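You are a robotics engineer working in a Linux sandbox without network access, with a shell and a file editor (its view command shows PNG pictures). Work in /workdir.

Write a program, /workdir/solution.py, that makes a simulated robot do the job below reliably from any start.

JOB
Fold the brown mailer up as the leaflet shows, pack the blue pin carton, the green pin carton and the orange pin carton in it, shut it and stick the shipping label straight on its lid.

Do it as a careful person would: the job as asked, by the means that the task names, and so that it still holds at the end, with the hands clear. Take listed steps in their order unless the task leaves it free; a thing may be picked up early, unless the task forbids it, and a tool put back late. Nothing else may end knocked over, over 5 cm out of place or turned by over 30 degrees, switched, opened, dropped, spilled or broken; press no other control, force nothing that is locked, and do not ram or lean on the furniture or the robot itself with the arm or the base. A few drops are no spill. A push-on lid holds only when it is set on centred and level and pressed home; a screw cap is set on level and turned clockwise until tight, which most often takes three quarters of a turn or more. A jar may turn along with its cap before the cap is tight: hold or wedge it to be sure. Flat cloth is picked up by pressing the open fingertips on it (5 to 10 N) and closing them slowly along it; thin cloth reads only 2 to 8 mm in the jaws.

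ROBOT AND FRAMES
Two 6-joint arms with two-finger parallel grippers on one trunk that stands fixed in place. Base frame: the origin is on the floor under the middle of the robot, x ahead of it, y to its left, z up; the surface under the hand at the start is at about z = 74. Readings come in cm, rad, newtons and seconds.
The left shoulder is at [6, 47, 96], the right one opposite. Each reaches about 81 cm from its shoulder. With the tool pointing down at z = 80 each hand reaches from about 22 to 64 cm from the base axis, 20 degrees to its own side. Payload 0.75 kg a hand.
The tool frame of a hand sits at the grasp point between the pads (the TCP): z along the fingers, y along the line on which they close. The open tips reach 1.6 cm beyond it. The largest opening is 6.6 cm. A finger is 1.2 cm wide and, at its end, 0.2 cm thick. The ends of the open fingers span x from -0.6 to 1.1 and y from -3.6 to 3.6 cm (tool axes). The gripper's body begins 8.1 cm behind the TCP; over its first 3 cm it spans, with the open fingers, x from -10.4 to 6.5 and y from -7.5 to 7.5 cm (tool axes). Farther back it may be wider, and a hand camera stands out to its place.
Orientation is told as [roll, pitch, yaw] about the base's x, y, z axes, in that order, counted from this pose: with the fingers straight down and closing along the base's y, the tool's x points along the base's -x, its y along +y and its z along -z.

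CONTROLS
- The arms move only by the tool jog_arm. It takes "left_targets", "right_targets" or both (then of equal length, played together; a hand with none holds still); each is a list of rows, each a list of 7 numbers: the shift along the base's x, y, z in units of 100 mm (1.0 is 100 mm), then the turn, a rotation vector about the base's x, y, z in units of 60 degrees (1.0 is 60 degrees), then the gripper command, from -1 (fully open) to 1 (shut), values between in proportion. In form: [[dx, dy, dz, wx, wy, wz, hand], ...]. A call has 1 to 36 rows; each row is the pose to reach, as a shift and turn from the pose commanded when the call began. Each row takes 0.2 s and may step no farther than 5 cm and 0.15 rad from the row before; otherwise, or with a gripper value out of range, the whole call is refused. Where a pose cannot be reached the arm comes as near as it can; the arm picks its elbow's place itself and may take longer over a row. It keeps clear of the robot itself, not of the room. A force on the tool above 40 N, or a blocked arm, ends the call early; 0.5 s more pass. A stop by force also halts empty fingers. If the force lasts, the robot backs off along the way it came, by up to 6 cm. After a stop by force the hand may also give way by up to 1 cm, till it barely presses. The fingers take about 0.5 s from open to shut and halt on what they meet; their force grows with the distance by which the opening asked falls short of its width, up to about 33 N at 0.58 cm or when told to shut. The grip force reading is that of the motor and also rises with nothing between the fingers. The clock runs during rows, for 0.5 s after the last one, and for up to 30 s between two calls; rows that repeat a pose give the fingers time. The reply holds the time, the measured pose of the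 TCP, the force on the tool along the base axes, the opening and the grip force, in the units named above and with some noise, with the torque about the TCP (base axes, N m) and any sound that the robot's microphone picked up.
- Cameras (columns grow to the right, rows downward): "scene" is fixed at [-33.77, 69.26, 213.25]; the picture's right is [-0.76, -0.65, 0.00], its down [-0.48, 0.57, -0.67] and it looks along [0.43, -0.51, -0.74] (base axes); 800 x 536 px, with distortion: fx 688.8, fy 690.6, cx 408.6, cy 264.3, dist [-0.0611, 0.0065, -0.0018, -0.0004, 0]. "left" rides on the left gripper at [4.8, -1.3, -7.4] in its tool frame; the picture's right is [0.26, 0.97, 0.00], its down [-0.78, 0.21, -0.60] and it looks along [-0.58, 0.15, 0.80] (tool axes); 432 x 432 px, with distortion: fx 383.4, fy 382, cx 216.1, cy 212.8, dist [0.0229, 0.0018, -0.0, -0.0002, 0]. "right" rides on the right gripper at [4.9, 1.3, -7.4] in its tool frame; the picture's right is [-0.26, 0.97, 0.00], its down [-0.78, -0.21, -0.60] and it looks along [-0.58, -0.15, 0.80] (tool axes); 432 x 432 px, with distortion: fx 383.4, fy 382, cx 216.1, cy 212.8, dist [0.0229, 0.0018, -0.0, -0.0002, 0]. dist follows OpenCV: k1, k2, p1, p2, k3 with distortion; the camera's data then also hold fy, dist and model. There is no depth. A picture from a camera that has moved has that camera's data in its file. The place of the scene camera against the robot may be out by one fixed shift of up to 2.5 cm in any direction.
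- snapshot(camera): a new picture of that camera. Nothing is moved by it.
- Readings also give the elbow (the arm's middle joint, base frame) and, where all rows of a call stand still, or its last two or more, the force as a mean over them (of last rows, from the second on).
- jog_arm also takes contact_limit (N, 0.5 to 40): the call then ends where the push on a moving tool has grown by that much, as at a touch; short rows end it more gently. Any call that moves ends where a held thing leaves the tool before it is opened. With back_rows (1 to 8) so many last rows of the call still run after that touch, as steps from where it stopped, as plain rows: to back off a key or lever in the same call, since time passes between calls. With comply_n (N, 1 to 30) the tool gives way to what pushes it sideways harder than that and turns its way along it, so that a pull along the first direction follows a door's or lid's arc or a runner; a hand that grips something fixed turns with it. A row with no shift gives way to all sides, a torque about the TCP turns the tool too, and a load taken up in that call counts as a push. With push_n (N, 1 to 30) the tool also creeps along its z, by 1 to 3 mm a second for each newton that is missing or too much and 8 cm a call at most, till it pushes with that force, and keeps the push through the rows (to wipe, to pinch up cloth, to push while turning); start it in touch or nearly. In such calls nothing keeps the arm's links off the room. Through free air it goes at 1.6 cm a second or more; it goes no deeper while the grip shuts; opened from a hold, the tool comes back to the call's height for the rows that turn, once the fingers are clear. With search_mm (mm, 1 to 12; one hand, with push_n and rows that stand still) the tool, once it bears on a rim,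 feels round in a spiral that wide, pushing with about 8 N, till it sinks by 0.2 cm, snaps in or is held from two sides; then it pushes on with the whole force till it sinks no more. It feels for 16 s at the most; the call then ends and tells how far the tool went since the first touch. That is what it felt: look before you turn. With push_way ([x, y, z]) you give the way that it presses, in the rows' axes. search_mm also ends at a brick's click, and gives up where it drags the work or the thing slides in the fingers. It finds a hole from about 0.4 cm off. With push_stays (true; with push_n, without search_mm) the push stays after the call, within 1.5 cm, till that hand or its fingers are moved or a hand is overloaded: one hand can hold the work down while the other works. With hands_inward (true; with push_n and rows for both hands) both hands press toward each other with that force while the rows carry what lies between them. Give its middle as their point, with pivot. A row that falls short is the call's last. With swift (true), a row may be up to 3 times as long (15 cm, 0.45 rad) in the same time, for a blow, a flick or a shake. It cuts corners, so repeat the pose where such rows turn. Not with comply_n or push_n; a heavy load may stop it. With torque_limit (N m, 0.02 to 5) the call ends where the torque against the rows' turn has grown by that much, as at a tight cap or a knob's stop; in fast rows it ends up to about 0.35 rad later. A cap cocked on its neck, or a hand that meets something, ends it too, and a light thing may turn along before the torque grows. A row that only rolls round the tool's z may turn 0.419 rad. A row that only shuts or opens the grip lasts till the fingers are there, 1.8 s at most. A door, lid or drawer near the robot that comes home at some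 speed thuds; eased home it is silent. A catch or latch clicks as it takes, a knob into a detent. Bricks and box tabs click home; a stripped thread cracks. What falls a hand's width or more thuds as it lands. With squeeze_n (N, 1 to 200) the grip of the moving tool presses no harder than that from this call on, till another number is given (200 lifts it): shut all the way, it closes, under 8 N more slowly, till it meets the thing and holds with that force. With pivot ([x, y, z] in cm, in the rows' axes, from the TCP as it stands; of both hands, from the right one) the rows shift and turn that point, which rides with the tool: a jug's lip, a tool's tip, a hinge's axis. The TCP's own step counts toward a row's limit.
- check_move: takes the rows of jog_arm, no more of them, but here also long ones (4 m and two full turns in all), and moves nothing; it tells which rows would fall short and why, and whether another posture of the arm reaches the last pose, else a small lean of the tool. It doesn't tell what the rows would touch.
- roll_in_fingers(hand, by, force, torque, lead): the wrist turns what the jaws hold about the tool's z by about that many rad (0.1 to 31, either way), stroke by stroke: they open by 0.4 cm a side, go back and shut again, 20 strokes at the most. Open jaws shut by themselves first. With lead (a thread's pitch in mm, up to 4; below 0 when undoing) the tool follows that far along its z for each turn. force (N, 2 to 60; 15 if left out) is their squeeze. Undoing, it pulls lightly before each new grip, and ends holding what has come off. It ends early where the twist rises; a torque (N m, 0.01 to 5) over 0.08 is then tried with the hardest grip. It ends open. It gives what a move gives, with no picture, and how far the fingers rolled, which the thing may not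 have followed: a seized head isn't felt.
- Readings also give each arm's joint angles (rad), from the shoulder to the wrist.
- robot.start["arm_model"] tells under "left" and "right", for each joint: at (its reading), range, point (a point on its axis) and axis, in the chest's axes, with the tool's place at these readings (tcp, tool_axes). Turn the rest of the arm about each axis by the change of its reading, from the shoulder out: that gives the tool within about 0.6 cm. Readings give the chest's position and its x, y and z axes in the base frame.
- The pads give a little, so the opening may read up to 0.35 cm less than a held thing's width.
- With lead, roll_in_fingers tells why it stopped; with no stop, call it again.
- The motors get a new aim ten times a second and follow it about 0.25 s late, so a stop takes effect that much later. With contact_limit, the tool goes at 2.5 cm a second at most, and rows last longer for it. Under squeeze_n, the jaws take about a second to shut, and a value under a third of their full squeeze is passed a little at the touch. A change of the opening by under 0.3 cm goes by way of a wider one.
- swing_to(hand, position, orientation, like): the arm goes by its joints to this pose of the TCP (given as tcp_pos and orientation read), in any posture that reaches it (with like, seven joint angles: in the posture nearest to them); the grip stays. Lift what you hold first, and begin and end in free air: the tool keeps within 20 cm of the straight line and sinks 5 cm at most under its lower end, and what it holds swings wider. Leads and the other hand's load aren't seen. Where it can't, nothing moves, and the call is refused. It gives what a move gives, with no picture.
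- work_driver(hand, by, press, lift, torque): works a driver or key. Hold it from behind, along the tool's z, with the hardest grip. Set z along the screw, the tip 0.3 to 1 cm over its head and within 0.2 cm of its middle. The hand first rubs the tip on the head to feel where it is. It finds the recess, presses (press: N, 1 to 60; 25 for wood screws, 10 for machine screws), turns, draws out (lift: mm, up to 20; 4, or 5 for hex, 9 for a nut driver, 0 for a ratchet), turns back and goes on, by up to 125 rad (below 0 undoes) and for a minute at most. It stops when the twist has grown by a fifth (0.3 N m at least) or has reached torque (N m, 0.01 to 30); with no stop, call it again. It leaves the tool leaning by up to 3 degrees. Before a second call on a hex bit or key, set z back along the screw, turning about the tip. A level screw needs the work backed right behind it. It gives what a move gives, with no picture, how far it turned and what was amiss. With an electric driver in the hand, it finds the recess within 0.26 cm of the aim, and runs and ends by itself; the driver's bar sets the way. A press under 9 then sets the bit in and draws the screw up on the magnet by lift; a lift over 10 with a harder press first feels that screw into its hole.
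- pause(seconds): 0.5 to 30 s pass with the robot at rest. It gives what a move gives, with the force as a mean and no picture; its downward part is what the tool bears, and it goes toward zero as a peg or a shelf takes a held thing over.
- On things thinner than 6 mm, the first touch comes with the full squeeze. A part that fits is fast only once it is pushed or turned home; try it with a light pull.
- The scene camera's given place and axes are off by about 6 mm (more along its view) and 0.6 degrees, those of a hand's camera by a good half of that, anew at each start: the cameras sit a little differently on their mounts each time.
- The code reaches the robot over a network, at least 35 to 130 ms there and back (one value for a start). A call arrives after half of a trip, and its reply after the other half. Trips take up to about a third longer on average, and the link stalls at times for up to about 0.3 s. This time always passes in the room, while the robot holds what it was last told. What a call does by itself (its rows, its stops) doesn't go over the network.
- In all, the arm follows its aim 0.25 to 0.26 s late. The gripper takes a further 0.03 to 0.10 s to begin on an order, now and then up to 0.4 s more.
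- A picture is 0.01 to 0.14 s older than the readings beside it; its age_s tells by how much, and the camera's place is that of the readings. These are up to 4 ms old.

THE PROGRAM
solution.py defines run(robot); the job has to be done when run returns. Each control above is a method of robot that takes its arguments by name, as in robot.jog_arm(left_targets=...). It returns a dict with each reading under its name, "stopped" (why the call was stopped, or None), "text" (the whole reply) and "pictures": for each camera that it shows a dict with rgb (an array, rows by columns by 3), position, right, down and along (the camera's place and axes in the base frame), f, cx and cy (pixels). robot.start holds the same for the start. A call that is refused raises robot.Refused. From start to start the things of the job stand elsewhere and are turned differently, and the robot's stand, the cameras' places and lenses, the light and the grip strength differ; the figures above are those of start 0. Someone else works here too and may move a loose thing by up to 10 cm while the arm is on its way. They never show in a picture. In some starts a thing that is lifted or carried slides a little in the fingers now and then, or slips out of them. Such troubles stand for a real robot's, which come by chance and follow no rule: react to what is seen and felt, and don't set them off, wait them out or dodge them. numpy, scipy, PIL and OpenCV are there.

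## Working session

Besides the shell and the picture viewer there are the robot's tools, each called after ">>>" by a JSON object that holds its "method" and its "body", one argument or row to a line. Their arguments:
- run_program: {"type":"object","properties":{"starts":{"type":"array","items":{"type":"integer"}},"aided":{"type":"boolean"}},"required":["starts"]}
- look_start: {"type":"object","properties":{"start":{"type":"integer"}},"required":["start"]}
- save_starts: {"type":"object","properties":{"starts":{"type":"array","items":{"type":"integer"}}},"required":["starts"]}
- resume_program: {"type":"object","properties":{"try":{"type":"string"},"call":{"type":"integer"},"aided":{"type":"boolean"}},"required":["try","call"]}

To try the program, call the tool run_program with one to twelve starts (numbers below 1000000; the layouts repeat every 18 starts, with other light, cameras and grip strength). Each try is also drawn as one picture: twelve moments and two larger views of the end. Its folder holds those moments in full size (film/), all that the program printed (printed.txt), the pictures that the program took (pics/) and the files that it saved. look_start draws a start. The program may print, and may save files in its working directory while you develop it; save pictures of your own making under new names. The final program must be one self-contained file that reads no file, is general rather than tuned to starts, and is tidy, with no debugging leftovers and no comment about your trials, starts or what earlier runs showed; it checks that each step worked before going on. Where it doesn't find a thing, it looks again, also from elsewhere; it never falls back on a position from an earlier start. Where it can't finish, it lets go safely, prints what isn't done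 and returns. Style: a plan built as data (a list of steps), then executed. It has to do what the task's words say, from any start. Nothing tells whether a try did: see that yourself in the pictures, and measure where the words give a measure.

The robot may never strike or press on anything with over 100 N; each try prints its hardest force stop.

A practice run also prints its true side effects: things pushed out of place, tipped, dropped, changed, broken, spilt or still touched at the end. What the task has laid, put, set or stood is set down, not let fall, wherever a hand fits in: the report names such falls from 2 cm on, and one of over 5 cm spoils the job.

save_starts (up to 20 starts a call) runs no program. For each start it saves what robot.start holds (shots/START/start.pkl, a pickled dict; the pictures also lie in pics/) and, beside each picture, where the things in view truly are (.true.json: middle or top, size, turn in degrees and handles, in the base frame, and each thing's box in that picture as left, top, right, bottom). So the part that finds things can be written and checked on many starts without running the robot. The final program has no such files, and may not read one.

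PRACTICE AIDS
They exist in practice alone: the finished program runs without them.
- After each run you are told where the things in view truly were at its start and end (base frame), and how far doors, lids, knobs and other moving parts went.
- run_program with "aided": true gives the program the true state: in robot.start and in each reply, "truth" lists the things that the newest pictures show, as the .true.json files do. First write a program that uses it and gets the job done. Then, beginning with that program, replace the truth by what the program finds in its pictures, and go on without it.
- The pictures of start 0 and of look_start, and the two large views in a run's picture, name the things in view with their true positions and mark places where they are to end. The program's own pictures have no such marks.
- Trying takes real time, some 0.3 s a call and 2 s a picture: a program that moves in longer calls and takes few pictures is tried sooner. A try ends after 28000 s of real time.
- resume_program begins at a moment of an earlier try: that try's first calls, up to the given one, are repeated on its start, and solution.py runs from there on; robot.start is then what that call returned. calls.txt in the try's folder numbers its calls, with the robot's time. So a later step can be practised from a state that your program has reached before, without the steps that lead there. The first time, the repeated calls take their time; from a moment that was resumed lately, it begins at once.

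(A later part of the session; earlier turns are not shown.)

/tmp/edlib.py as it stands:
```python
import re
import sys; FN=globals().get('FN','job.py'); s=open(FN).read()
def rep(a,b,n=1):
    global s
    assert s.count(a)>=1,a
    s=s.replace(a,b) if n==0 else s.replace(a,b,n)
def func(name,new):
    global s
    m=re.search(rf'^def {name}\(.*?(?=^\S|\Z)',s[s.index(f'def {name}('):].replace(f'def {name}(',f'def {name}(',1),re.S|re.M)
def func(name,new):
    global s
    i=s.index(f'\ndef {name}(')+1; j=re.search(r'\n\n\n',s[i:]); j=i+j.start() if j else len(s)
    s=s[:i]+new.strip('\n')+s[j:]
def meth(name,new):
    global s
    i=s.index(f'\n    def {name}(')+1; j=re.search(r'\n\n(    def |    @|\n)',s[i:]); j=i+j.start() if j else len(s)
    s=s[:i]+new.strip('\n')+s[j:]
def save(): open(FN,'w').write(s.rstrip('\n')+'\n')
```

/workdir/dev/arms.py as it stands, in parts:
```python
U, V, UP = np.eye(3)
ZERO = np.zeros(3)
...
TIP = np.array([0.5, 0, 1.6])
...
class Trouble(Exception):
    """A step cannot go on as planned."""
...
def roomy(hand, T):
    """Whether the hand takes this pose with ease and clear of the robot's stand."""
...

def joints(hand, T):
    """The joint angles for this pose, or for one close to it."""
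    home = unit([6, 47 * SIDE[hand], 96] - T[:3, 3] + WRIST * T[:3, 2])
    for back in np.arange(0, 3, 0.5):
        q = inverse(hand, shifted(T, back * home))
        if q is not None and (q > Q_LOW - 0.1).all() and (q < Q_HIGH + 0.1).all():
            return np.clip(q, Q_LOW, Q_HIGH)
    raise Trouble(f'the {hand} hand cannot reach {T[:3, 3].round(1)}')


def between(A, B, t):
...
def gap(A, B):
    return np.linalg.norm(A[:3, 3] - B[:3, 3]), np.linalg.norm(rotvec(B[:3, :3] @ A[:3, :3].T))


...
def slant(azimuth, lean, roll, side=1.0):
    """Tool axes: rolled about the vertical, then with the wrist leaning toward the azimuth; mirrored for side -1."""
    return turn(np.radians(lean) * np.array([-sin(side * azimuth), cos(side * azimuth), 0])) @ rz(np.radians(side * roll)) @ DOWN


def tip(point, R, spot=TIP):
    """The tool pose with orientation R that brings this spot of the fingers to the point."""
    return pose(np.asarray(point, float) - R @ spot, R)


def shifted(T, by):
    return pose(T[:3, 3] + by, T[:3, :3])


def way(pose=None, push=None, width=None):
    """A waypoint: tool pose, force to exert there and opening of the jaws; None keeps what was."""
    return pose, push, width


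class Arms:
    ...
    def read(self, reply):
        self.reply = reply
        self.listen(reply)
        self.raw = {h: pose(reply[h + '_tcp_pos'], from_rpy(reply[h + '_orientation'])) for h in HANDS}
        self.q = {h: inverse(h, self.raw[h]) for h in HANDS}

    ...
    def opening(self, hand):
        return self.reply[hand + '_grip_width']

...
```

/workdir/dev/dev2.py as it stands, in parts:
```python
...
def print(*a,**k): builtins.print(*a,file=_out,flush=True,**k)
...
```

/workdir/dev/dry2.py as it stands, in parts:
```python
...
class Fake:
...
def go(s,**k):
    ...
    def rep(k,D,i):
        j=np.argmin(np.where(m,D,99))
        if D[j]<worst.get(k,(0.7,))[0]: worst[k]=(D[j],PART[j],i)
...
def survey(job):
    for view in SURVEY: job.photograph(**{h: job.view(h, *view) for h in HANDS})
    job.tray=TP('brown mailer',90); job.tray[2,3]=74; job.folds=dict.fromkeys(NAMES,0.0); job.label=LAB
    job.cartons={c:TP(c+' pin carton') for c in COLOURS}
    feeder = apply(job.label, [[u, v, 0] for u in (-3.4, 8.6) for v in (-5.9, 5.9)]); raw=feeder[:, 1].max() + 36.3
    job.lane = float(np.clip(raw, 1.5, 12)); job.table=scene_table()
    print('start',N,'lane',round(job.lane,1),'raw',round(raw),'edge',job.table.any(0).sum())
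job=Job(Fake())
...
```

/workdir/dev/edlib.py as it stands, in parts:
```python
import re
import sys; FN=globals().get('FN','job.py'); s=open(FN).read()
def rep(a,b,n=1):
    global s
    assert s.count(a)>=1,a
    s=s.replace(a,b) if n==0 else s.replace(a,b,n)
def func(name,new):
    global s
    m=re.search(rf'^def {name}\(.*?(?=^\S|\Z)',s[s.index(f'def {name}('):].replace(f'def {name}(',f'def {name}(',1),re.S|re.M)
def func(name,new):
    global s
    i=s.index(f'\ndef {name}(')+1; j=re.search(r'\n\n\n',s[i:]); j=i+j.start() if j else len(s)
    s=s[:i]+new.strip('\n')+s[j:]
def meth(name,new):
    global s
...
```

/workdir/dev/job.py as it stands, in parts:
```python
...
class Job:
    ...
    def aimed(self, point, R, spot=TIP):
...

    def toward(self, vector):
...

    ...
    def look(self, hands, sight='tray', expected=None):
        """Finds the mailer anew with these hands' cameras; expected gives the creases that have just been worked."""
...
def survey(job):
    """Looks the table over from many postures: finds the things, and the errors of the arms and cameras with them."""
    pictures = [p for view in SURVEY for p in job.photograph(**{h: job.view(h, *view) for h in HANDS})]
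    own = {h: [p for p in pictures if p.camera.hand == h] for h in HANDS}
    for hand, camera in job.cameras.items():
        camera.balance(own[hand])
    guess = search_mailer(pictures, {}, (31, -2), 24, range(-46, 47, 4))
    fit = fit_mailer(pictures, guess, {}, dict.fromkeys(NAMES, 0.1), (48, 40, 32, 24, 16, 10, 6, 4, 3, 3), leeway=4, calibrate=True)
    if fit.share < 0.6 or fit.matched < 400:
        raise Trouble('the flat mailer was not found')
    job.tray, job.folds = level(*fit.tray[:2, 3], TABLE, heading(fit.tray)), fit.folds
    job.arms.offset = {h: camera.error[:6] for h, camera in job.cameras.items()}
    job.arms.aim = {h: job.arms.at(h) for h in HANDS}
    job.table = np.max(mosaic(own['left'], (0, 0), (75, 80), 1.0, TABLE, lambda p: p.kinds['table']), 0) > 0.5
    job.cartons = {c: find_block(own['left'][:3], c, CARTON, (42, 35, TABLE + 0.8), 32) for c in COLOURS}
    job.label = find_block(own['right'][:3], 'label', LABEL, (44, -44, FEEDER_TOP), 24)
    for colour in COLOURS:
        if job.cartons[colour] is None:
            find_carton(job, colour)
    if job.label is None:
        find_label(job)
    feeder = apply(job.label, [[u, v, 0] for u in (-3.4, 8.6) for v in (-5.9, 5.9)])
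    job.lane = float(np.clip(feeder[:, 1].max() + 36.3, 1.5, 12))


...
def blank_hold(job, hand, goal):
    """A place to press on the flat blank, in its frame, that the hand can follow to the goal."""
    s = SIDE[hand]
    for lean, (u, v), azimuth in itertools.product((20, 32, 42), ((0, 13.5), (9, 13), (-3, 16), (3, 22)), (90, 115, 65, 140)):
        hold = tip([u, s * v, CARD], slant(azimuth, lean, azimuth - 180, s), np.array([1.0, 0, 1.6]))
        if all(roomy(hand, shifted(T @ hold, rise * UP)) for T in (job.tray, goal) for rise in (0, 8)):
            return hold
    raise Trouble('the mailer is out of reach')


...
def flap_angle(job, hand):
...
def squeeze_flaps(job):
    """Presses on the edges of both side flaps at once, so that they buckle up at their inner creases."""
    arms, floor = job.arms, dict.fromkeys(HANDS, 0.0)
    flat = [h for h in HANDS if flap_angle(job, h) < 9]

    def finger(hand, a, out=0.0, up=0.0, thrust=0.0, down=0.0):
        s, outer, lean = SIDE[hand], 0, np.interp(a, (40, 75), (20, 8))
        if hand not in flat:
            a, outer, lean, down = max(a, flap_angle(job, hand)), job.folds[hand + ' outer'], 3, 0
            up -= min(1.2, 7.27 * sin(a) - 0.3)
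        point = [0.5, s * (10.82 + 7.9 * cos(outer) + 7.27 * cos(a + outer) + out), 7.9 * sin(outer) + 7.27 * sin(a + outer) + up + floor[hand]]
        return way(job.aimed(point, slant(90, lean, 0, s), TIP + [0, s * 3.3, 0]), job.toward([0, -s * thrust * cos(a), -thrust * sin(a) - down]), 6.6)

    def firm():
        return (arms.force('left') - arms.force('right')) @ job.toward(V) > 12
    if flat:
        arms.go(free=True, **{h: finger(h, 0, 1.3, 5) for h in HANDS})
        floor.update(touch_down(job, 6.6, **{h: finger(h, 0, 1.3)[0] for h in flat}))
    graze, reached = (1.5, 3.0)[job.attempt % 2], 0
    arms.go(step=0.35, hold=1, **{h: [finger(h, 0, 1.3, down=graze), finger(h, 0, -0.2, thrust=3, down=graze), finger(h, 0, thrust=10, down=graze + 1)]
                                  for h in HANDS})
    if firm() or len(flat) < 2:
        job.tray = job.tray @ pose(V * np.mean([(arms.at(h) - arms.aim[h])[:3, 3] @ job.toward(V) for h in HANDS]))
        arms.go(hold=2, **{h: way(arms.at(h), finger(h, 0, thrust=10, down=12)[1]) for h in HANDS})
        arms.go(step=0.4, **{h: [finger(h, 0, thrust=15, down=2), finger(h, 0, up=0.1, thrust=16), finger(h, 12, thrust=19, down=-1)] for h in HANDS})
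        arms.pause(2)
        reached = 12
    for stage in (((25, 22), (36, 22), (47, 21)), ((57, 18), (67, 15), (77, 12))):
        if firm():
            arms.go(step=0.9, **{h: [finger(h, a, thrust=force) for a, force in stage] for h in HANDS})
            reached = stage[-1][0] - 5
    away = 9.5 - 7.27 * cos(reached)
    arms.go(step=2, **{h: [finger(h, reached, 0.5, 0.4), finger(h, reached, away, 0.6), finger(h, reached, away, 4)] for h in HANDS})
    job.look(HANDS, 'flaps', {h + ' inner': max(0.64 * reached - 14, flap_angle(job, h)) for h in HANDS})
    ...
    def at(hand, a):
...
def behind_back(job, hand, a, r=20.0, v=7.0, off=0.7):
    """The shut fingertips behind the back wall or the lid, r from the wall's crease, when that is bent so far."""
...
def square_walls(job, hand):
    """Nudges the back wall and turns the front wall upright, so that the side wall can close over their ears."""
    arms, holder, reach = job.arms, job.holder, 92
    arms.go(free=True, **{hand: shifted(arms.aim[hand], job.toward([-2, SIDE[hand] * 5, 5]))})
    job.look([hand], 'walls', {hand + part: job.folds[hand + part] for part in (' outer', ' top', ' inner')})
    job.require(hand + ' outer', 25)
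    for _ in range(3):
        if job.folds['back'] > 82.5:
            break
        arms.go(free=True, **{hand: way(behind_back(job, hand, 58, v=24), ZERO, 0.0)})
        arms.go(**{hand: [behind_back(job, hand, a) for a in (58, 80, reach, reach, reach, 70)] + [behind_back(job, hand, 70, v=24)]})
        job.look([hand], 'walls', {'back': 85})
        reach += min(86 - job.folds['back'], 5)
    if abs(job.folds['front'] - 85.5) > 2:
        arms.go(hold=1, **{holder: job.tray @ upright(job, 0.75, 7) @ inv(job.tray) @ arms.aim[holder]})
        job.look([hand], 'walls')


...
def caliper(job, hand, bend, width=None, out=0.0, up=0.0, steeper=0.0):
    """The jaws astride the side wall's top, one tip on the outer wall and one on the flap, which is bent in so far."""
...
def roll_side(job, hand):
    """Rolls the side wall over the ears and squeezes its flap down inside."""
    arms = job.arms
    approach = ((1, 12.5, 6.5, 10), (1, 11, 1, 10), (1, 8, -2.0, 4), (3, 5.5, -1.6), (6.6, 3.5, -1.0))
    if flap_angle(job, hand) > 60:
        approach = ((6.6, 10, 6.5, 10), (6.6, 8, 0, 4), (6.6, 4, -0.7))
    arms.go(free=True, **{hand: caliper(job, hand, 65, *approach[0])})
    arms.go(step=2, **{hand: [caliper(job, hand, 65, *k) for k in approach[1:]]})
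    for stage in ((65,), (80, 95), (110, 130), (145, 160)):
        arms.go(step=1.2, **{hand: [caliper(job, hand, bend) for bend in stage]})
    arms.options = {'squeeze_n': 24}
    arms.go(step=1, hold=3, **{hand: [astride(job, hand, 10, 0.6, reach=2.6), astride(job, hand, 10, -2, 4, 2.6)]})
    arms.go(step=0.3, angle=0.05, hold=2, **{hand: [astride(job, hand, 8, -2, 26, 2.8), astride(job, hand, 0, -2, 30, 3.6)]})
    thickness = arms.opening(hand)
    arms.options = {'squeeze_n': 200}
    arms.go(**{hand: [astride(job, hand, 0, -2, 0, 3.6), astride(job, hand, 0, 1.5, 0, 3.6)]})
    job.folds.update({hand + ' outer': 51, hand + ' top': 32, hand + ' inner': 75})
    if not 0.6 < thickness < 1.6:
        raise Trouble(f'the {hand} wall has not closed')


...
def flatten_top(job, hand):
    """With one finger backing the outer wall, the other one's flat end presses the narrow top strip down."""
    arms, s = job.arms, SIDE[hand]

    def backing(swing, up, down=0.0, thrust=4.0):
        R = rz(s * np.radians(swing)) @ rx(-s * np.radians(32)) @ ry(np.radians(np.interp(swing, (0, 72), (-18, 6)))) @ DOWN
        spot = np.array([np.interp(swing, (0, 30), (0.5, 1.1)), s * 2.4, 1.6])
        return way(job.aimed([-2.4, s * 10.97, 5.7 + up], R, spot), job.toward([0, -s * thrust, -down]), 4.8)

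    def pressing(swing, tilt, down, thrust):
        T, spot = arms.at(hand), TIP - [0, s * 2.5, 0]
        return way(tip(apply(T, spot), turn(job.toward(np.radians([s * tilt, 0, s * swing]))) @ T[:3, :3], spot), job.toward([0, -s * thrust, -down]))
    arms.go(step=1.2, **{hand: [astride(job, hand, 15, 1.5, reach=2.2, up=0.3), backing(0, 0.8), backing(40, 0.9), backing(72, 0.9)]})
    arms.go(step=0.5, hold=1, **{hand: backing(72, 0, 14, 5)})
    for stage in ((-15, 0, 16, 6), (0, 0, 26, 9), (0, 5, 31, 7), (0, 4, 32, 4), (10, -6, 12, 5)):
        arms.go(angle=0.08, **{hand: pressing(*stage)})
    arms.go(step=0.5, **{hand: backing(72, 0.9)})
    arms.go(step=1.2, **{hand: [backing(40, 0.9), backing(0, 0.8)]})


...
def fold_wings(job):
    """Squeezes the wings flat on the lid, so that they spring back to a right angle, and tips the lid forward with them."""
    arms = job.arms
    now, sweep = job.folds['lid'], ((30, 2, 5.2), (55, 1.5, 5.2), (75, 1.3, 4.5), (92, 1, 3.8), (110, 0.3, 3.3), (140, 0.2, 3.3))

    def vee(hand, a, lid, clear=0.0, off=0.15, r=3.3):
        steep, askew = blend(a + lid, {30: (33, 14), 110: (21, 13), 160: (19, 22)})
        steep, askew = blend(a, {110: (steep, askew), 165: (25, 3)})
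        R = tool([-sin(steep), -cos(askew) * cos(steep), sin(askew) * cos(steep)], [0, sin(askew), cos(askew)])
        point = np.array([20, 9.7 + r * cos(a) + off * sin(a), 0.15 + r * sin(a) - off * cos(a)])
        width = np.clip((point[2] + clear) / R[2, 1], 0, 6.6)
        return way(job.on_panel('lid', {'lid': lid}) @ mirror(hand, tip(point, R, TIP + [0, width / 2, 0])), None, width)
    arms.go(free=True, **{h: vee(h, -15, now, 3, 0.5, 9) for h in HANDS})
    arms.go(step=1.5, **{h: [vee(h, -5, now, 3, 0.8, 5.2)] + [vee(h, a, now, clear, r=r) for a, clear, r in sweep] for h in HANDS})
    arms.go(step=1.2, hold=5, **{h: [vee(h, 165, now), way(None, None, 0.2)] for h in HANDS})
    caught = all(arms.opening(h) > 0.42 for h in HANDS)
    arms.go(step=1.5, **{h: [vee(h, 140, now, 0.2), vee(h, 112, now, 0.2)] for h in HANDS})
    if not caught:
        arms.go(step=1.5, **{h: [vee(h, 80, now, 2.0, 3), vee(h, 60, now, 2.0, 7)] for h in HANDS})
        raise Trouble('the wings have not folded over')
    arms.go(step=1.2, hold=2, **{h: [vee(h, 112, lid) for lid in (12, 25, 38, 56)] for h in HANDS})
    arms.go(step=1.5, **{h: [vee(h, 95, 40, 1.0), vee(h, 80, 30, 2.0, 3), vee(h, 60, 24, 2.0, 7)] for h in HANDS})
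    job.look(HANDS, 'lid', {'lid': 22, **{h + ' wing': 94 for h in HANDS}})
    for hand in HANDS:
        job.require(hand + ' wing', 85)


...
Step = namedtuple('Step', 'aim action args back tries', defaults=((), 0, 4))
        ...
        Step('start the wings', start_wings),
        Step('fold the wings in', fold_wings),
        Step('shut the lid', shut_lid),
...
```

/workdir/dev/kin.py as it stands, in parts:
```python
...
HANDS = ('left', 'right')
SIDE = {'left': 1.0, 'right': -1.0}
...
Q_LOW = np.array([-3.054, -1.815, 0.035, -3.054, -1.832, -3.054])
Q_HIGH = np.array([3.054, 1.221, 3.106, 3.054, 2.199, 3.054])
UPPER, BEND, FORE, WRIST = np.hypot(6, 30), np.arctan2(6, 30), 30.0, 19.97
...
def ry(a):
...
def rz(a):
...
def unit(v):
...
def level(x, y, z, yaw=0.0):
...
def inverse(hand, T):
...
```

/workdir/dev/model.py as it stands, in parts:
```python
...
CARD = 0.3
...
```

```bash
cd /workdir/dev; cp job.py job_v4.py; cp arms.py arms_v4.py
cat > /tmp/ed.py <<'E'
FN='arms.py'
exec(open('edlib.py').read())
func('joints','''
def joints(hand, T):
    """The joint angles for this pose, or for one close to it."""
    home, slack = unit([6, 47 * SIDE[hand], 96] - T[:3, 3] + WRIST * T[:3, 2]), np.repeat([0.005, 0.1], 3)
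    for back in np.arange(0, 4.1, 0.25):
        q = inverse(hand, shifted(T, back * home))
        if q is not None and (q > Q_LOW - slack).all() and (q < Q_HIGH + slack).all():
            return np.clip(q, Q_LOW, Q_HIGH)
    raise Trouble(f'the {hand} hand cannot reach {T[:3, 3].round(1)}')
''')
save()
FN='job.py'
exec(open('edlib.py').read())
rep("+ 36.3, 1.5, 12))","+ 36.3, 4.5, 12))")
rep('''    flat = [h for h in HANDS if flap_angle(job, h) < 9]

    def finger(hand, a, out=0.0, up=0.0, thrust=0.0, down=0.0):
        s, outer, lean = SIDE[hand], 0, np.interp(a, (40, 75), (20, 8))
        if hand not in flat:
            a, outer, lean, down = max(a, flap_angle(job, hand)), job.folds[hand + ' outer'], 3, 0
''','''    flat, (swing, tilt) = [h for h in HANDS if flap_angle(job, h) < 9], np.radians(((18, 14), (0, 0))[job.attempt % 2])

    def finger(hand, a, out=0.0, up=0.0, thrust=0.0, down=0.0):
        s, outer = SIDE[hand], 0
        R = rz(-s * swing) @ ry(tilt) @ slant(90, 4, 0, s)
        if hand not in flat:
            a, outer, R, down = max(a, flap_angle(job, hand)), job.folds[hand + ' outer'], slant(90, 3, 0, s), 0
''')
rep("job.aimed(point, slant(90, lean, 0, s), TIP + [0, s * 3.3, 0]), job.toward([0, -s * thrust","job.aimed(point, R, TIP + [0, s * 3.3, 0]), job.toward([0, -s * thrust")
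rep("(1.5, 3.0)[job.attempt % 2]","(1.5, 3.0)[job.attempt // 2 % 2]")
rep('''        arms.go(hold=2, **{h: way(arms.at(h), finger(h, 0, thrust=10, down=12)[1]) for h in HANDS})
        arms.go(step=0.4, **{h: [finger(h, 0, thrust=15, down=2), finger(h, 0, up=0.1, thrust=16), finger(h, 12, thrust=19, down=-1)] for h in HANDS})
''','''        arms.go(hold=3, **{h: [way(arms.at(h), finger(h, 0, thrust=thrust, down=down)[1]) for thrust, down in ((4, 2.5), (4, 20), (4, 20), (12, 20))]
                           for h in HANDS})
        arms.go(step=0.4, **{h: [finger(h, 0, thrust=11, down=2), finger(h, 0, up=0.1, thrust=11), finger(h, 6, thrust=12, down=-1),
                                 finger(h, 12, thrust=19, down=-1)] for h in HANDS})
''')
rep("job.arms, job.holder, 92","job.arms, job.holder, 87")
rep('''        if job.folds['back'] > 82.5:
            break
        arms.go(free=True, **{hand: way(behind_back(job, hand, 58, v=24), ZERO, 0.0)})
        arms.go(**{hand: [behind_back(job, hand, a) for a in (58, 80, reach, reach, reach, 70)] + [behind_back(job, hand, 70, v=24)]})
        job.look([hand], 'walls', {'back': 85})
        reach += min(86 - job.folds['back'], 5)
''','''        if 82.5 < job.folds['back'] < 90.7:
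            break
        start, end, off = (58, 70, 0.7) if job.folds['back'] < 86 else (102, 97, -0.7)
        arms.go(free=True, **{hand: way(behind_back(job, hand, start, v=24), ZERO, 0.0)})
        arms.go(**{hand: [behind_back(job, hand, a, off=off) for a in (start, end, reach, reach, reach, end)] + [behind_back(job, hand, end, v=24)]})
        job.look([hand], 'walls', {'back': 86})
        reach += np.clip(86.5 - job.folds['back'], -5, 5)
''')
rep("approach = ((1, 12.5, 6.5, 10), (1, 11, 1, 10), (1, 8, -2.0, 4), (3, 5.5, -1.6), (6.6, 3.5, -1.0))",
    "approach = ((1, 13.5, 6.5, 10), (1, 12, 1, 10), (2, 9.7, -0.5, 4), (4.5, 8, 0.3), (6.6, 6.2, 0), (6.6, 3.3, 0))")
rep('''        arms.go(step=1.2, **{hand: [caliper(job, hand, bend) for bend in stage]})
    arms.options''','''        arms.go(step=1.2, **{hand: [caliper(job, hand, bend) for bend in stage]})
        if gap(arms.at(hand), arms.aim[hand])[0] > 3.6:
            raise Trouble(f'the {hand} flap does not give')
    arms.options''')
rep('''    job.folds.update({hand + ' outer': 51, hand + ' top': 32, hand + ' inner': 75})
    if not 0.6''','''    if thickness > 0.6:
        job.folds.update({hand + ' outer': 51, hand + ' top': 32, hand + ' inner': 75})
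    if not 0.6''')
rep('''    arms.go(step=0.5, hold=1, **{hand: backing(72, 0, 14, 5)})
''','''    arms.go(step=0.5, hold=1, **{hand: backing(72, 0, 14, 5)})
    if (arms.at(hand) - arms.aim[hand])[2, 3] > 0.9:
        raise Trouble(f'the {hand} hand is not astride the wall')
''')
rep("((30, 2, 5.2), (55, 1.5, 5.2), (75, 1.3, 4.5), (92, 1, 3.8), (110, 0.3, 3.3), (140, 0.2, 3.3))",
    "((30, 2, 5.2), (55, 1.3, 5.4), (75, 1, 5.2), (92, 0.7, 5), (110, 0.4, 4.7), (125, 0.3, 4.1), (140, 0.2, 3.3))")
rep("caught = all(arms.opening(h) > 0.42 for h in HANDS)","caught = all(arms.opening(h) > 0.42 and gap(arms.at(h), arms.aim[h])[0] < 2.5 for h in HANDS)")
rep("Step('fold the wings in', fold_wings)","Step('fold the wings in', fold_wings, tries=6)")
save()
E
python3 /tmp/ed.py; sed -i 's/np.clip(raw, 1.5, 12)/np.clip(raw, 4.5, 12)/' dry2.py; ls ../shots; for n in $(ls ../shots | sort -n | head -18); do (python3 dry2.py $n > /tmp/dry_$n.txt 2>&1 &) ; done; sleep 100; for n in $(ls ../shots | sort -n | head -18); do cut -c1-150 /tmp/dry_$n.txt | grep -v park | head -7; done
```

```text
0
1
10
11
12
13
14
15
16
17
2
3
4
5
6
7
8
9
start 17 lane 8.6 raw 9 edge 69
TROUBLE place_blank the mailer is out of reach
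end 35
```

```bash
cd /workdir/dev; nproc; for i in $(seq 50); do pgrep -f dry2.py >/dev/null || break; sleep 10; done; for n in $(seq 0 17); do cut -c1-150 /tmp/dry_$n.txt | grep -v park | head -7; done
```

```text
2
start 0 lane 4.5 raw -12 edge 48
  #49 start_back/start_back:403 n=22: [l orange 0.4 stub@15]
  #56 crease_back/crease_back:426 n=4: [l lim 0.0 [ 0.3  1.2  1.   1.3  1.  -2. ]@3]
  #108 flatten_top/flatten_top:655 n=18: [r sing 0.2 @7]
  #116 flatten_top/flatten_top:662 n=11: [r sing 0.2 @9]
  #163 flatten_top/flatten_top:655 n=18: [l sing 0.2 @8]
  #165 flatten_top/flatten_top:660 n=4: [l sing 0.2 @3]
start 1 lane 4.5 raw -2 edge 66
  #43 start_back/start_back:403 n=22: [l green 0.4 stub@15]
  #50 crease_back/crease_back:426 n=4: [l lim 0.0 [ 0.3  1.2  1.   1.3  1.  -2. ]@3]
  #102 flatten_top/flatten_top:655 n=18: [r sing 0.2 @7]
  #110 flatten_top/flatten_top:662 n=11: [r sing 0.2 @9]
  #157 flatten_top/flatten_top:655 n=18: [l sing 0.2 @8]
  #159 flatten_top/flatten_top:660 n=4: [l sing 0.2 @3]
start 2 lane 12.0 raw 13 edge 71
  #43 start_back/start_back:403 n=22: [r lim 0.0 [0.5 1.2 0.8 0.9 1.8 0.7]@21]
  #44 start_back/start_back:404 n=12: [r lim 0.0 [0.5 1.1 0.9 0.8 1.7 0.6]@0]
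  #72 fold_ear/fold_ear:541 n=16: [r feeder 0.5 stub@15]
  #73 fold_ear/fold_ear:542 n=3: [r lim 0.0 [0.5 1.2 0.8 1.  1.1 1.8]@2]
  #74 fold_ear/fold_ear:543 n=35: [r lim 0.0 [0.5 1.1 0.9 1.  1.1 1.8]@0]
  #157 flatten_top/flatten_top:655 n=18: [l sing 0.2 @8]
start 3 lane 7.3 raw 7 edge 52
  #163 flatten_top/flatten_top:655 n=18: [l sing 0.2 @8]
  #165 flatten_top/flatten_top:660 n=4: [l sing 0.2 @3]
  #171 flatten_top/flatten_top:662 n=11: [l sing 0.2 @8]
end 580
start 4 lane 4.5 raw 1 edge 56
  #43 start_back/start_back:403 n=22: [l green 0.4 stub@15]
  #50 crease_back/crease_back:426 n=4: [l lim 0.0 [ 0.3  1.2  1.   1.3  1.  -2. ]@3]
  #102 flatten_top/flatten_top:655 n=18: [r sing 0.2 @7]
  #110 flatten_top/flatten_top:662 n=11: [r sing 0.2 @9]
  #157 flatten_top/flatten_top:655 n=18: [l sing 0.2 @8]
  #159 flatten_top/flatten_top:660 n=4: [l sing 0.2 @3]
start 5 lane 8.5 raw 9 edge 67
  #43 start_back/start_back:403 n=22: [l blue 0.3 stub@15] [r lim 0.0 [0.5 1.2 0.9 0.8 1.7 0.6]@21]
  #157 flatten_top/flatten_top:655 n=18: [l sing 0.2 @8]
  #159 flatten_top/flatten_top:660 n=4: [l sing 0.2 @3]
  #165 flatten_top/flatten_top:662 n=11: [l sing 0.2 @8]
end 567
start 6 lane 4.5 raw 5 edge 61
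  #50 crease_back/crease_back:426 n=4: [l lim 0.0 [ 0.3  1.2  1.   1.3  1.  -2. ]@3]
  #102 flatten_top/flatten_top:655 n=18: [r sing 0.2 @7]
  #110 flatten_top/flatten_top:662 n=11: [r sing 0.2 @9]
  #157 flatten_top/flatten_top:655 n=18: [l sing 0.2 @8]
  #159 flatten_top/flatten_top:660 n=4: [l sing 0.2 @3]
  #165 flatten_top/flatten_top:662 n=11: [l sing 0.2 @8]
start 7 lane 4.5 raw -10 edge 52
  #49 start_back/start_back:403 n=22: [l orange 0.4 stub@15]
  #56 crease_back/crease_back:426 n=4: [l lim 0.0 [ 0.3  1.2  1.   1.3  1.  -2. ]@3]
  #108 flatten_top/flatten_top:655 n=18: [r sing 0.2 @7]
  #116 flatten_top/flatten_top:662 n=11: [r sing 0.2 @9]
  #163 flatten_top/flatten_top:655 n=18: [l sing 0.2 @8]
  #165 flatten_top/flatten_top:660 n=4: [l sing 0.2 @3]
start 8 lane 4.5 raw 3 edge 67
  #44 crease_back/crease_back:426 n=4: [l lim 0.0 [ 0.3  1.2  1.   1.3  1.  -2. ]@3]
  #96 flatten_top/flatten_top:655 n=18: [r sing 0.2 @7]
  #104 flatten_top/flatten_top:662 n=11: [r sing 0.2 @9]
  #151 flatten_top/flatten_top:655 n=18: [l sing 0.2 @8]
  #153 flatten_top/flatten_top:660 n=4: [l sing 0.2 @3]
  #159 flatten_top/flatten_top:662 n=11: [l sing 0.2 @8]
start 9 lane 4.5 raw -1 edge 63
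  #50 crease_back/crease_back:426 n=4: [l lim 0.0 [ 0.3  1.2  1.   1.3  1.  -2. ]@3]
  #102 flatten_top/flatten_top:655 n=18: [r sing 0.2 @7]
  #110 flatten_top/flatten_top:662 n=11: [r sing 0.2 @9]
  #157 flatten_top/flatten_top:655 n=18: [l sing 0.2 @8]
  #159 flatten_top/flatten_top:660 n=4: [l sing 0.2 @3]
  #165 flatten_top/flatten_top:662 n=11: [l sing 0.2 @8]
start 10 lane 4.5 raw 0 edge 65
  #50 crease_back/crease_back:426 n=4: [l lim 0.0 [ 0.3  1.2  1.   1.3  1.  -2. ]@3]
  #102 flatten_top/flatten_top:655 n=18: [r sing 0.2 @7]
  #110 flatten_top/flatten_top:662 n=11: [r sing 0.2 @9]
  #157 flatten_top/flatten_top:655 n=18: [l sing 0.2 @8]
  #159 flatten_top/flatten_top:660 n=4: [l sing 0.2 @3]
  #165 flatten_top/flatten_top:662 n=11: [l sing 0.2 @8]
start 11 lane 8.0 raw 8 edge 67
  #37 start_back/start_back:403 n=22: [r lim 0.0 [0.5 1.1 1.  0.8 1.7 0.6]@21]
  #151 flatten_top/flatten_top:655 n=18: [l sing 0.2 @8]
  #153 flatten_top/flatten_top:660 n=4: [l sing 0.2 @3]
  #159 flatten_top/flatten_top:662 n=11: [l sing 0.2 @8]
end 558
start 12 lane 4.5 raw -7 edge 52
  #56 crease_back/crease_back:426 n=4: [l lim 0.0 [ 0.3  1.2  1.   1.3  1.  -2. ]@3]
  #108 flatten_top/flatten_top:655 n=18: [r sing 0.2 @7]
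  #116 flatten_top/flatten_top:662 n=11: [r sing 0.2 @9]
  #163 flatten_top/flatten_top:655 n=18: [l sing 0.2 @8]
  #165 flatten_top/flatten_top:660 n=4: [l sing 0.2 @3]
  #171 flatten_top/flatten_top:662 n=11: [l sing 0.2 @8]
start 13 lane 9.4 raw 9 edge 69
  #37 start_back/start_back:403 n=22: [r lim 0.0 [0.5 1.2 0.9 0.9 1.7 0.6]@21]
  #151 flatten_top/flatten_top:655 n=18: [l sing 0.2 @8]
  #153 flatten_top/flatten_top:660 n=4: [l sing 0.2 @3]
  #159 flatten_top/flatten_top:662 n=11: [l sing 0.2 @8]
end 559
start 14 lane 4.5 raw -2 edge 64
  #43 start_back/start_back:403 n=22: [l green 0.4 stub@15]
  #50 crease_back/crease_back:426 n=4: [l lim 0.0 [ 0.3  1.2  1.   1.3  1.  -2. ]@3]
  #102 flatten_top/flatten_top:655 n=18: [r sing 0.2 @7]
  #110 flatten_top/flatten_top:662 n=11: [r sing 0.2 @9]
  #157 flatten_top/flatten_top:655 n=18: [l sing 0.2 @8]
  #159 flatten_top/flatten_top:660 n=4: [l sing 0.2 @3]
start 15 lane 4.5 raw -5 edge 61
  #50 crease_back/crease_back:426 n=4: [l lim 0.0 [ 0.3  1.2  1.   1.3  1.  -2. ]@3]
  #102 flatten_top/flatten_top:655 n=18: [r sing 0.2 @7]
  #110 flatten_top/flatten_top:662 n=11: [r sing 0.2 @9]
  #157 flatten_top/flatten_top:655 n=18: [l sing 0.2 @8]
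  #159 flatten_top/flatten_top:660 n=4: [l sing 0.2 @3]
  #165 flatten_top/flatten_top:662 n=11: [l sing 0.2 @8]
start 16 lane 4.5 raw 3 edge 56
  #50 crease_back/crease_back:426 n=4: [l lim 0.0 [ 0.3  1.2  1.   1.3  1.  -2. ]@3]
  #102 flatten_top/flatten_top:655 n=18: [r sing 0.2 @7]
  #110 flatten_top/flatten_top:662 n=11: [r sing 0.2 @9]
  #157 flatten_top/flatten_top:655 n=18: [l sing 0.2 @8]
  #159 flatten_top/flatten_top:660 n=4: [l sing 0.2 @3]
  #165 flatten_top/flatten_top:662 n=11: [l sing 0.2 @8]
start 17 lane 8.6 raw 9 edge 69
TROUBLE place_blank the mailer is out of reach
end 35
```

```bash
cd /workdir/dev; grep -H -E "TROUBLE|Error" /tmp/dry_*.txt; cat /tmp/dry_17.txt; python3 - <<'E'
import json,glob
for n in range(18):
    TR={}
    for f in glob.glob(f'/workdir/shots/{n}/pics/*.true.json'):
        for t in json.load(open(f))['things']: TR[t['name']]=t
    m=TR['brown mailer']; print(n,m['centre'][:2],round((m['yaw']+180)%180-90), end=' | ')
E
ls ../runs | grep -E "start17$|start35$"
```

```text
/tmp/dry_17.txt:TROUBLE place_blank the mailer is out of reach
start 17 lane 8.6 raw 9 edge 69
  park [('blue', array([46., 40.]), 0)] 2.0
TROUBLE place_blank the mailer is out of reach
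end 35
0 [32.5, -18.5] -10 | 1 [33.9, -4.5] -26 | 2 [32.5, 13.6] -20 | 3 [29.8, -5.0] 28 | 4 [34.8, -12.6] -33 | 5 [30.0, -4.6] 16 | 6 [34.8, -8.6] 20 | 7 [34.5, -1.0] 2 | 8 [29.0, 0.3] 30 | 9 [32.5, -5.7] -12 | 10 [34.1, -7.0] 18 | 11 [29.4, 0.6] -9 | 12 [29.1, -18.4] -30 | 13 [28.0, 8.6] 8 | 14 [31.5, -7.7] -3 | 15 [35.0, -14.2] -29 | 16 [32.1, -2.0] -6 | 17 [26.1, 10.9] 32 | 068_start17
```

```bash
cd /workdir/dev; cat > /tmp/b17.py <<'E'
for f in ['kin.py','arms.py','model.py','see.py','job.py']: exec(open('/workdir/dev/'+f).read())
np.set_printoptions(precision=1,suppress=True)
tray=level(26.1,10.9,74,32); goal=level(32,8.6,74)
for hand in HANDS:
    s=SIDE[hand]; n=0
    for lean,(u,v),az in itertools.product((8,20,32,42),((0,13.5),(9,13),(-3,16),(3,22),(18,12),(9,6),(18,5)),(90,115,65,140,40)):
        hold = tip([u, s * v, CARD], slant(az, lean, az - 180, s), np.array([1.0, 0, 1.6]))
        r=[roomy(hand, shifted(T @ hold, rise * UP)) for T in (tray, goal) for rise in (0, 8)]
        if all(r): n+=1; print(hand,lean,u,v,az) if n<8 else None
    print(hand,n)
E
python3 /tmp/b17.py; ls ../shots/17/pics
```

```text
left 8 18 12 90
left 8 18 12 115
left 8 18 12 65
left 8 18 12 140
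left 8 18 12 40
left 8 9 6 90
left 8 9 6 115
left 36
right 8 0 13.5 90
right 8 0 13.5 115
right 8 0 13.5 65
right 8 0 13.5 140
right 8 0 13.5 40
right 8 -3 16 90
right 8 -3 16 115
right 49
000_left.json
000_left.png
000_left.true.json
000_right.json
000_right.png
000_right.true.json
000_scene.json
000_scene.png
000_scene.true.json
```

View /workdir/shots/17/pics/000_scene.png

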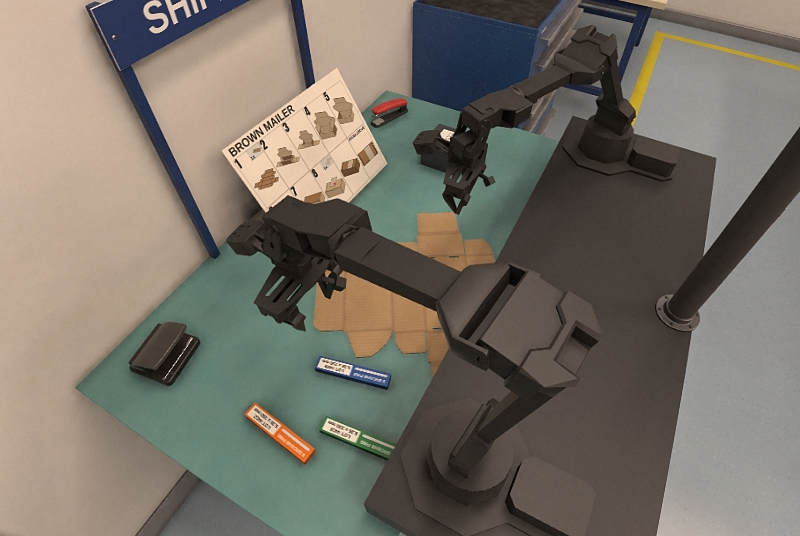

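```bash
cd /workdir/dev; cat > /tmp/ed.py <<'E'
FN='job.py'
exec(open('edlib.py').read())
rep("((0, 13.5), (9, 13), (-3, 16), (3, 22))","((0, 13.5), (9, 13), (-3, 16), (3, 22), (18, 12), (9, 6))")
save()
E
python3 /tmp/ed.py; python3 dry2.py 17 | cut -c1-150 | grep -v sing
cat > build.py <<'E'
import sys
parts=[open('/workdir/dev/'+f).read() for f in ['kin.py','arms.py','model.py','see.py','job.py']]
open(sys.argv[1] if len(sys.argv)>1 else '/workdir/solution.py','w').write(''.join(parts))
E
python3 mk2.py retry; python3 -c "import ast;ast.parse(open('/workdir/solution.py').read())"
```

```text
start 17 lane 8.6 raw 9 edge 69
  park [('blue', array([46., 40.]), 0)] 0.1
  #37 start_back/start_back:403 n=22: [r lim 0.0 [0.5 1.2 0.9 0.8 1.7 0.6]@21]
end 560
```

>>> {"method": "run_program", "body": {
  "starts": [22,30,35,19,25,28,31,32,33,34,38,41],
  "aided": true
}}

```text
start 22: the program ran to its end; ended at 546 s after 331 calls; force stops 0; side effects: none; picture: runs/091_start22/film.png
truly, at the start (base frame, cm): brown mailer middle [34.8, -12.6, 74.1], turned -123.0 degrees; blue pin carton middle [26.9, 18.6, 74.8], turned 12.0 degrees; brown mailer inside top [35.1, -12.8, 74.3], turned -123.0 degrees; green pin carton middle [45.5, 21.8, 74.8], turned 12.0 degrees; orange pin carton middle [37.5, 40.9, 74.8], turned -131.0 degrees; shipping label middle [50.0, -43.7, 81.5], turned -75.0 degrees; brown mailer back wall middle [42.6, -17.7, 74.1], turned to -0.0 degrees (shut 90.0, open 0.0); brown mailer lid middle [50.3, -22.6, 74.1], turned to -0.0 degrees (shut 90.0, open 0.0); brown mailer right back ear middle [35.4, -28.5, 74.1], turned to 0.0 degrees (shut 90.0, open 0.0); brown mailer right lid wing middle [43.5, -33.0, 74.1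], turned to 0.0 degrees (shut 90.0, open 0.0); brown mailer right outer wall middle [26.9, -24.8, 74.1], turned to -0.0 degrees (shut 90.0, open 0.0); brown mailer tuck flap middle [57.7, -27.4, 74.1], turned to -0.0 degrees (shut 90.0, open 0.0); brown mailer left back ear middle [49.6, -6.6, 74.1], turned to 0.0 degrees (shut 90.0, open 0.0); brown mailer right wall top middle [24.8, -28.1, 74.1], turned to 0.0 degrees (shut 90.0, open 0.0); brown mailer left lid wing middle [57.0, -12.1, 74.1], turned to 0.0 degrees (shut 90.0, open 0.0); label feeder middle [52.5, -43.0, 77.7], turned -75.0 degrees
truly, at the end (base frame, cm): brown mailer middle [39.1, 2.5, 74.1], turned -93.0 degrees; blue pin carton middle [26.3, 42.1, 74.8], turned 29.0 degrees; green pin carton middle [37.7, 2.8, 75.1], turned -92.0 degrees; orange pin carton middle [38.3, 2.5, 76.7], turned -92.0 degrees; shipping label middle [50.0, -43.7, 81.5], turned -75.0 degrees; brown mailer left lid wing middle [46.1, 14.6, 86.9], turned to 0.6 degrees (shut 90.0, open 0.0); brown mailer right lid wing middle [45.0, -10.2, 86.9], turned to 0.1 degrees (shut 90.0, open 0.0); brown mailer left inner wall middle [39.5, 12.6, 78.0], turned to 100.4 degrees (shut 90.0, open 0.0); brown mailer right wall top middle [38.6, -8.0, 81.5], turned to 78.8 degrees (shut 90.0, open 0.0); brown mailer left back ear middle [42.9, 12.8, 77.8], turned to 89.5 degrees (shut 90.0, open 0.0); brown mailer right front ear middle [35.0, -7.8, 78.0], turned to 89.8 degrees (shut 90.0, open 0.0); brown mailer right outer wall middle [38.6, -8.4, 77.8], turned to 89.7 degrees (shut 90.0, open 0.0); brown mailer tuck flap middle [46.4, 2.2, 95.7], turned to -0.5 degrees (shut 90.0, open 0.0); brown mailer front wall middle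 [33.0, 2.8, 77.7], turned to 82.5 degrees (shut 90.0, open 0.0); brown mailer lid middle [45.6, 2.2, 86.9], turned to -1.6 degrees (shut 90.0, open 0.0); brown mailer back wall middle [44.9, 2.2, 77.8], turned to 86.7 degrees (shut 90.0, open 0.0)
truly, parts that move: brown mailer back wall turns from 90 (shut) to 0 (open) degrees: -0 at the start, -0 to 157.4 on the way, 86.7 at the end; brown mailer lid turns from 90 (shut) to 0 (open) degrees: -0 at the start, -2.5 to 8.3 on the way, -1.6 at the end; brown mailer right back ear turns from 90 (shut) to 0 (open) degrees: 0 at the start, -59.1 to 160.9 on the way, 89.5 at the end; brown mailer right lid wing turns from 90 (shut) to 0 (open) degrees: 0 at the start, 0 to 0.2 on the way, 0.1 at the end; brown mailer right outer wall turns from 90 (shut) to 0 (open) degrees: -0 at the start, -1 to 90.4 on the way, 89.7 at the end; brown mailer tuck flap turns from 90 (shut) to 0 (open) degrees: -0 at the start, -0.7 to 1.5 on the way, -0.5 at the end; brown mailer left back ear turns from 90 (shut) to 0 (open) degrees: 0 at the start, -59.1 to 164.2 on the way, 89.5 at the end; brown mailer right wall top turns from 90 (shut) to 0 (open) degrees: 0 at the start, -3.6 to 90.3 on the way, 78.8 at the end

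start 30: the program ran to its end; ended at 349 s after 245 calls; force stops 0; side effects: none; picture: runs/091_start30/film.png
truly, at the start (base frame, cm): brown mailer middle [29.1, -18.3, 74.1], turned -120.0 degrees; blue pin carton middle [31.7, 16.6, 74.8], turned 175.0 degrees; brown mailer inside top [29.5, -18.5, 74.3], turned -120.0 degrees; green pin carton middle [36.1, 23.2, 74.8], turned -6.0 degrees; orange pin carton middle [38.7, 31.1, 74.8], turned 174.0 degrees; shipping label middle [45.0, -49.7, 81.5], turned -93.0 degrees; brown mailer back wall middle [37.2, -23.0, 74.1], turned to -0.0 degrees (shut 90.0, open 0.0); brown mailer lid middle [45.1, -27.5, 74.1], turned to -0.0 degrees (shut 90.0, open 0.0); brown mailer left front ear middle [27.6, -2.5, 74.1], turned to -0.0 degrees (shut 90.0, open 0.0); brown mailer left back ear middle [43.5, -11.6, 74.1], turned to 0.0 degrees (shut 90.0, open 0.0); brown mailer right back ear middle [30.6, -34.2, 74.1], turned to 0.0 degrees (shut 90.0, open 0.0); brown mailer left inner wall middle [40.2, 1.1, 74.1], turned to 0.0 degrees (shut 90.0, open 0.0); brown mailer left outer wall middle [36.3, -5.8, 74.1], turned to -0.0 degrees (shut 90.0, open 0.0); brown mailer left wall top middle [38.3, -2.3, 74.1], turned to 0.0 degrees (shut 90.0, open 0.0); brown mailer left lid wing middle [51.2, -16.7, 74.1], turned to 0.0 degrees (shut 90.0, open 0.0); brown mailer front wall middle [21.1, -13.7, 74.1], turned to -0.0 degrees (shut 90.0, open 0.0)
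truly, at the end (base frame, cm): brown mailer middle [32.3, 4.0, 74.2], turned -91.0 degrees; brown mailer inside top [32.7, 4.0, 74.3], turned -91.0 degrees; green pin carton middle [36.2, 45.7, 74.8], turned -1.0 degrees; orange pin carton middle [38.2, 37.8, 74.8], turned 180.0 degrees; shipping label middle [45.0, -49.7, 81.5], turned -93.0 degrees; brown mailer left inner wall middle [32.6, 25.8, 76.3], turned to 35.2 degrees (shut 90.0, open 0.0); brown mailer left wall top middle [32.6, 22.5, 74.2], turned to 1.0 degrees (shut 90.0, open 0.0); brown mailer right inner wall middle [32.0, -18.3, 74.7], turned to 8.9 degrees (shut 90.0, open 0.0); brown mailer left outer wall middle [32.5, 18.5, 74.2], turned to -0.0 degrees (shut 90.0, open 0.0); brown mailer right wall top middle [32.1, -14.4, 74.2], turned to -1.0 degrees (shut 90.0, open 0.0); brown mailer left front ear middle [23.4, 17.2, 74.2], turned to 0.2 degrees (shut 90.0, open 0.0); brown mailer left back ear middle [41.7, 16.9, 74.2], turned to 0.2 degrees (shut 90.0, open 0.0); brown mailer right outer wall middle [32.1, -10.5, 74.2], turned to 0.1 degrees (shut 90.0, open 0.0); brown mailer right front ear middle [23.0, -8.8, 74.2], turned to 0.5 degrees (shut 90.0, open 0.0); brown mailer right back ear middle [41.3, -9.1, 74.2], turned to 0.6 degrees (shut 90.0, open 0.0); brown mailer front wall middle [23.1, 4.2, 74.2], turned to 0.1 degrees (shut 90.0, open 0.0)
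truly, parts that move: brown mailer back wall turns from 90 (shut) to 0 (open) degrees: -0 at the start, -0 to -0 on the way, -0 at the end; brown mailer lid turns from 90 (shut) to 0 (open) degrees: -0 at the start, -0 to -0 on the way, -0 at the end; brown mailer left front ear turns from 90 (shut) to 0 (open) degrees: -0 at the start, -0 to 0.2 on the way, 0.2 at the end; brown mailer left back ear turns from 90 (shut) to 0 (open) degrees: 0 at the start, 0 to 0.2 on the way, 0.2 at the end; brown mailer right back ear turns from 90 (shut) to 0 (open) degrees: 0 at the start, 0 to 0.6 on the way, 0.6 at the end; brown mailer left inner wall turns from 90 (shut) to 0 (open) degrees: 0 at the start, -0.1 to 66.8 on the way, 35.2 at the end; brown mailer left outer wall turns from 90 (shut) to 0 (open) degrees: -0 at the start, -0 to 4.1 on the way, -0 at the end; brown mailer left wall top turns from 90 (shut) to 0 (open) degrees: 0 at the start, 0 to 12.2 on the way, 1 at the end

start 35: the program ran to its end; ended at 603 s after 335 calls; force stops 0; side effects: none; picture: runs/091_start35/film.png
truly, at the start (base frame, cm): brown mailer middle [26.1, 10.9, 74.1], turned -58.0 degrees; blue pin carton middle [34.1, 39.1, 74.8], turned 13.0 degrees; brown mailer inside top [26.5, 11.1, 74.3], turned -58.0 degrees; green pin carton middle [25.6, 50.0, 74.8], turned 7.0 degrees; orange pin carton middle [39.7, 56.3, 74.8], turned -6.0 degrees; shipping label middle [44.6, -33.7, 81.5], turned -91.0 degrees; brown mailer right outer wall middle [33.7, -1.5, 74.1], turned to -0.0 degrees (shut 90.0, open 0.0); brown mailer right front ear middle [25.1, -5.0, 74.1], turned to -0.0 degrees (shut 90.0, open 0.0); brown mailer right wall top middle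 [35.8, -4.9, 74.1], turned to 0.0 degrees (shut 90.0, open 0.0); brown mailer front wall middle [18.2, 6.0, 74.1], turned to -0.0 degrees (shut 90.0, open 0.0); brown mailer right back ear middle [40.7, 4.6, 74.1], turned to 0.0 degrees (shut 90.0, open 0.0); brown mailer back wall middle [34.1, 15.8, 74.1], turned to -0.0 degrees (shut 90.0, open 0.0); brown mailer right inner wall middle [37.9, -8.2, 74.1], turned to 0.0 degrees (shut 90.0, open 0.0); brown mailer left lid wing middle [35.3, 31.1, 74.1], turned to 0.0 degrees (shut 90.0, open 0.0); brown mailer left back ear middle [27.1, 26.8, 74.1], turned to 0.0 degrees (shut 90.0, open 0.0); brown mailer right lid wing middle [48.3, 9.9, 74.1], turned to 0.0 degrees (shut 90.0, open 0.0)
truly, at the end (base frame, cm): shipping label middle [39.0, 1.6, 81.4], turned -88.0 degrees; brown mailer left wall top middle [38.7, 12.4, 81.5], turned to 80.3 degrees (shut 90.0, open 0.0); brown mailer left front ear middle [35.1, 12.4, 77.9], turned to 89.9 degrees (shut 90.0, open 0.0); brown mailer right wall top middle [39.1, -8.6, 81.5], turned to 80.4 degrees (shut 90.0, open 0.0); brown mailer left outer wall middle [38.7, 12.8, 77.8], turned to 89.7 degrees (shut 90.0, open 0.0); brown mailer left inner wall middle [38.7, 12.1, 78.0], turned to 99.1 degrees (shut 90.0, open 0.0); brown mailer left lid wing middle [38.9, 11.5, 78.5], turned to 93.3 degrees (shut 90.0, open 0.0); brown mailer right front ear middle [35.5, -8.6, 77.9], turned to 89.9 degrees (shut 90.0, open 0.0); brown mailer right outer wall middle [39.1, -8.9, 77.8], turned to 89.7 degrees (shut 90.0, open 0.0); brown mailer right inner wall middle [39.0, -8.2, 78.0], turned to 99.0 degrees (shut 90.0, open 0.0); label feeder middle [47.2, -33.7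, 77.7], turned -91.0 degrees; brown mailer lid middle [38.9, 1.9, 81.2], turned to 91.5 degrees (shut 90.0, open 0.0); brown mailer front wall middle [32.8, 1.8, 77.7], turned to 82.8 degrees (shut 90.0, open 0.0); brown mailer tuck flap middle [33.5, 1.8, 77.7], turned to 88.0 degrees (shut 90.0, open 0.0); brown mailer back wall middle [44.5, 2.0, 77.8], turned to 90.9 degrees (shut 90.0, open 0.0)
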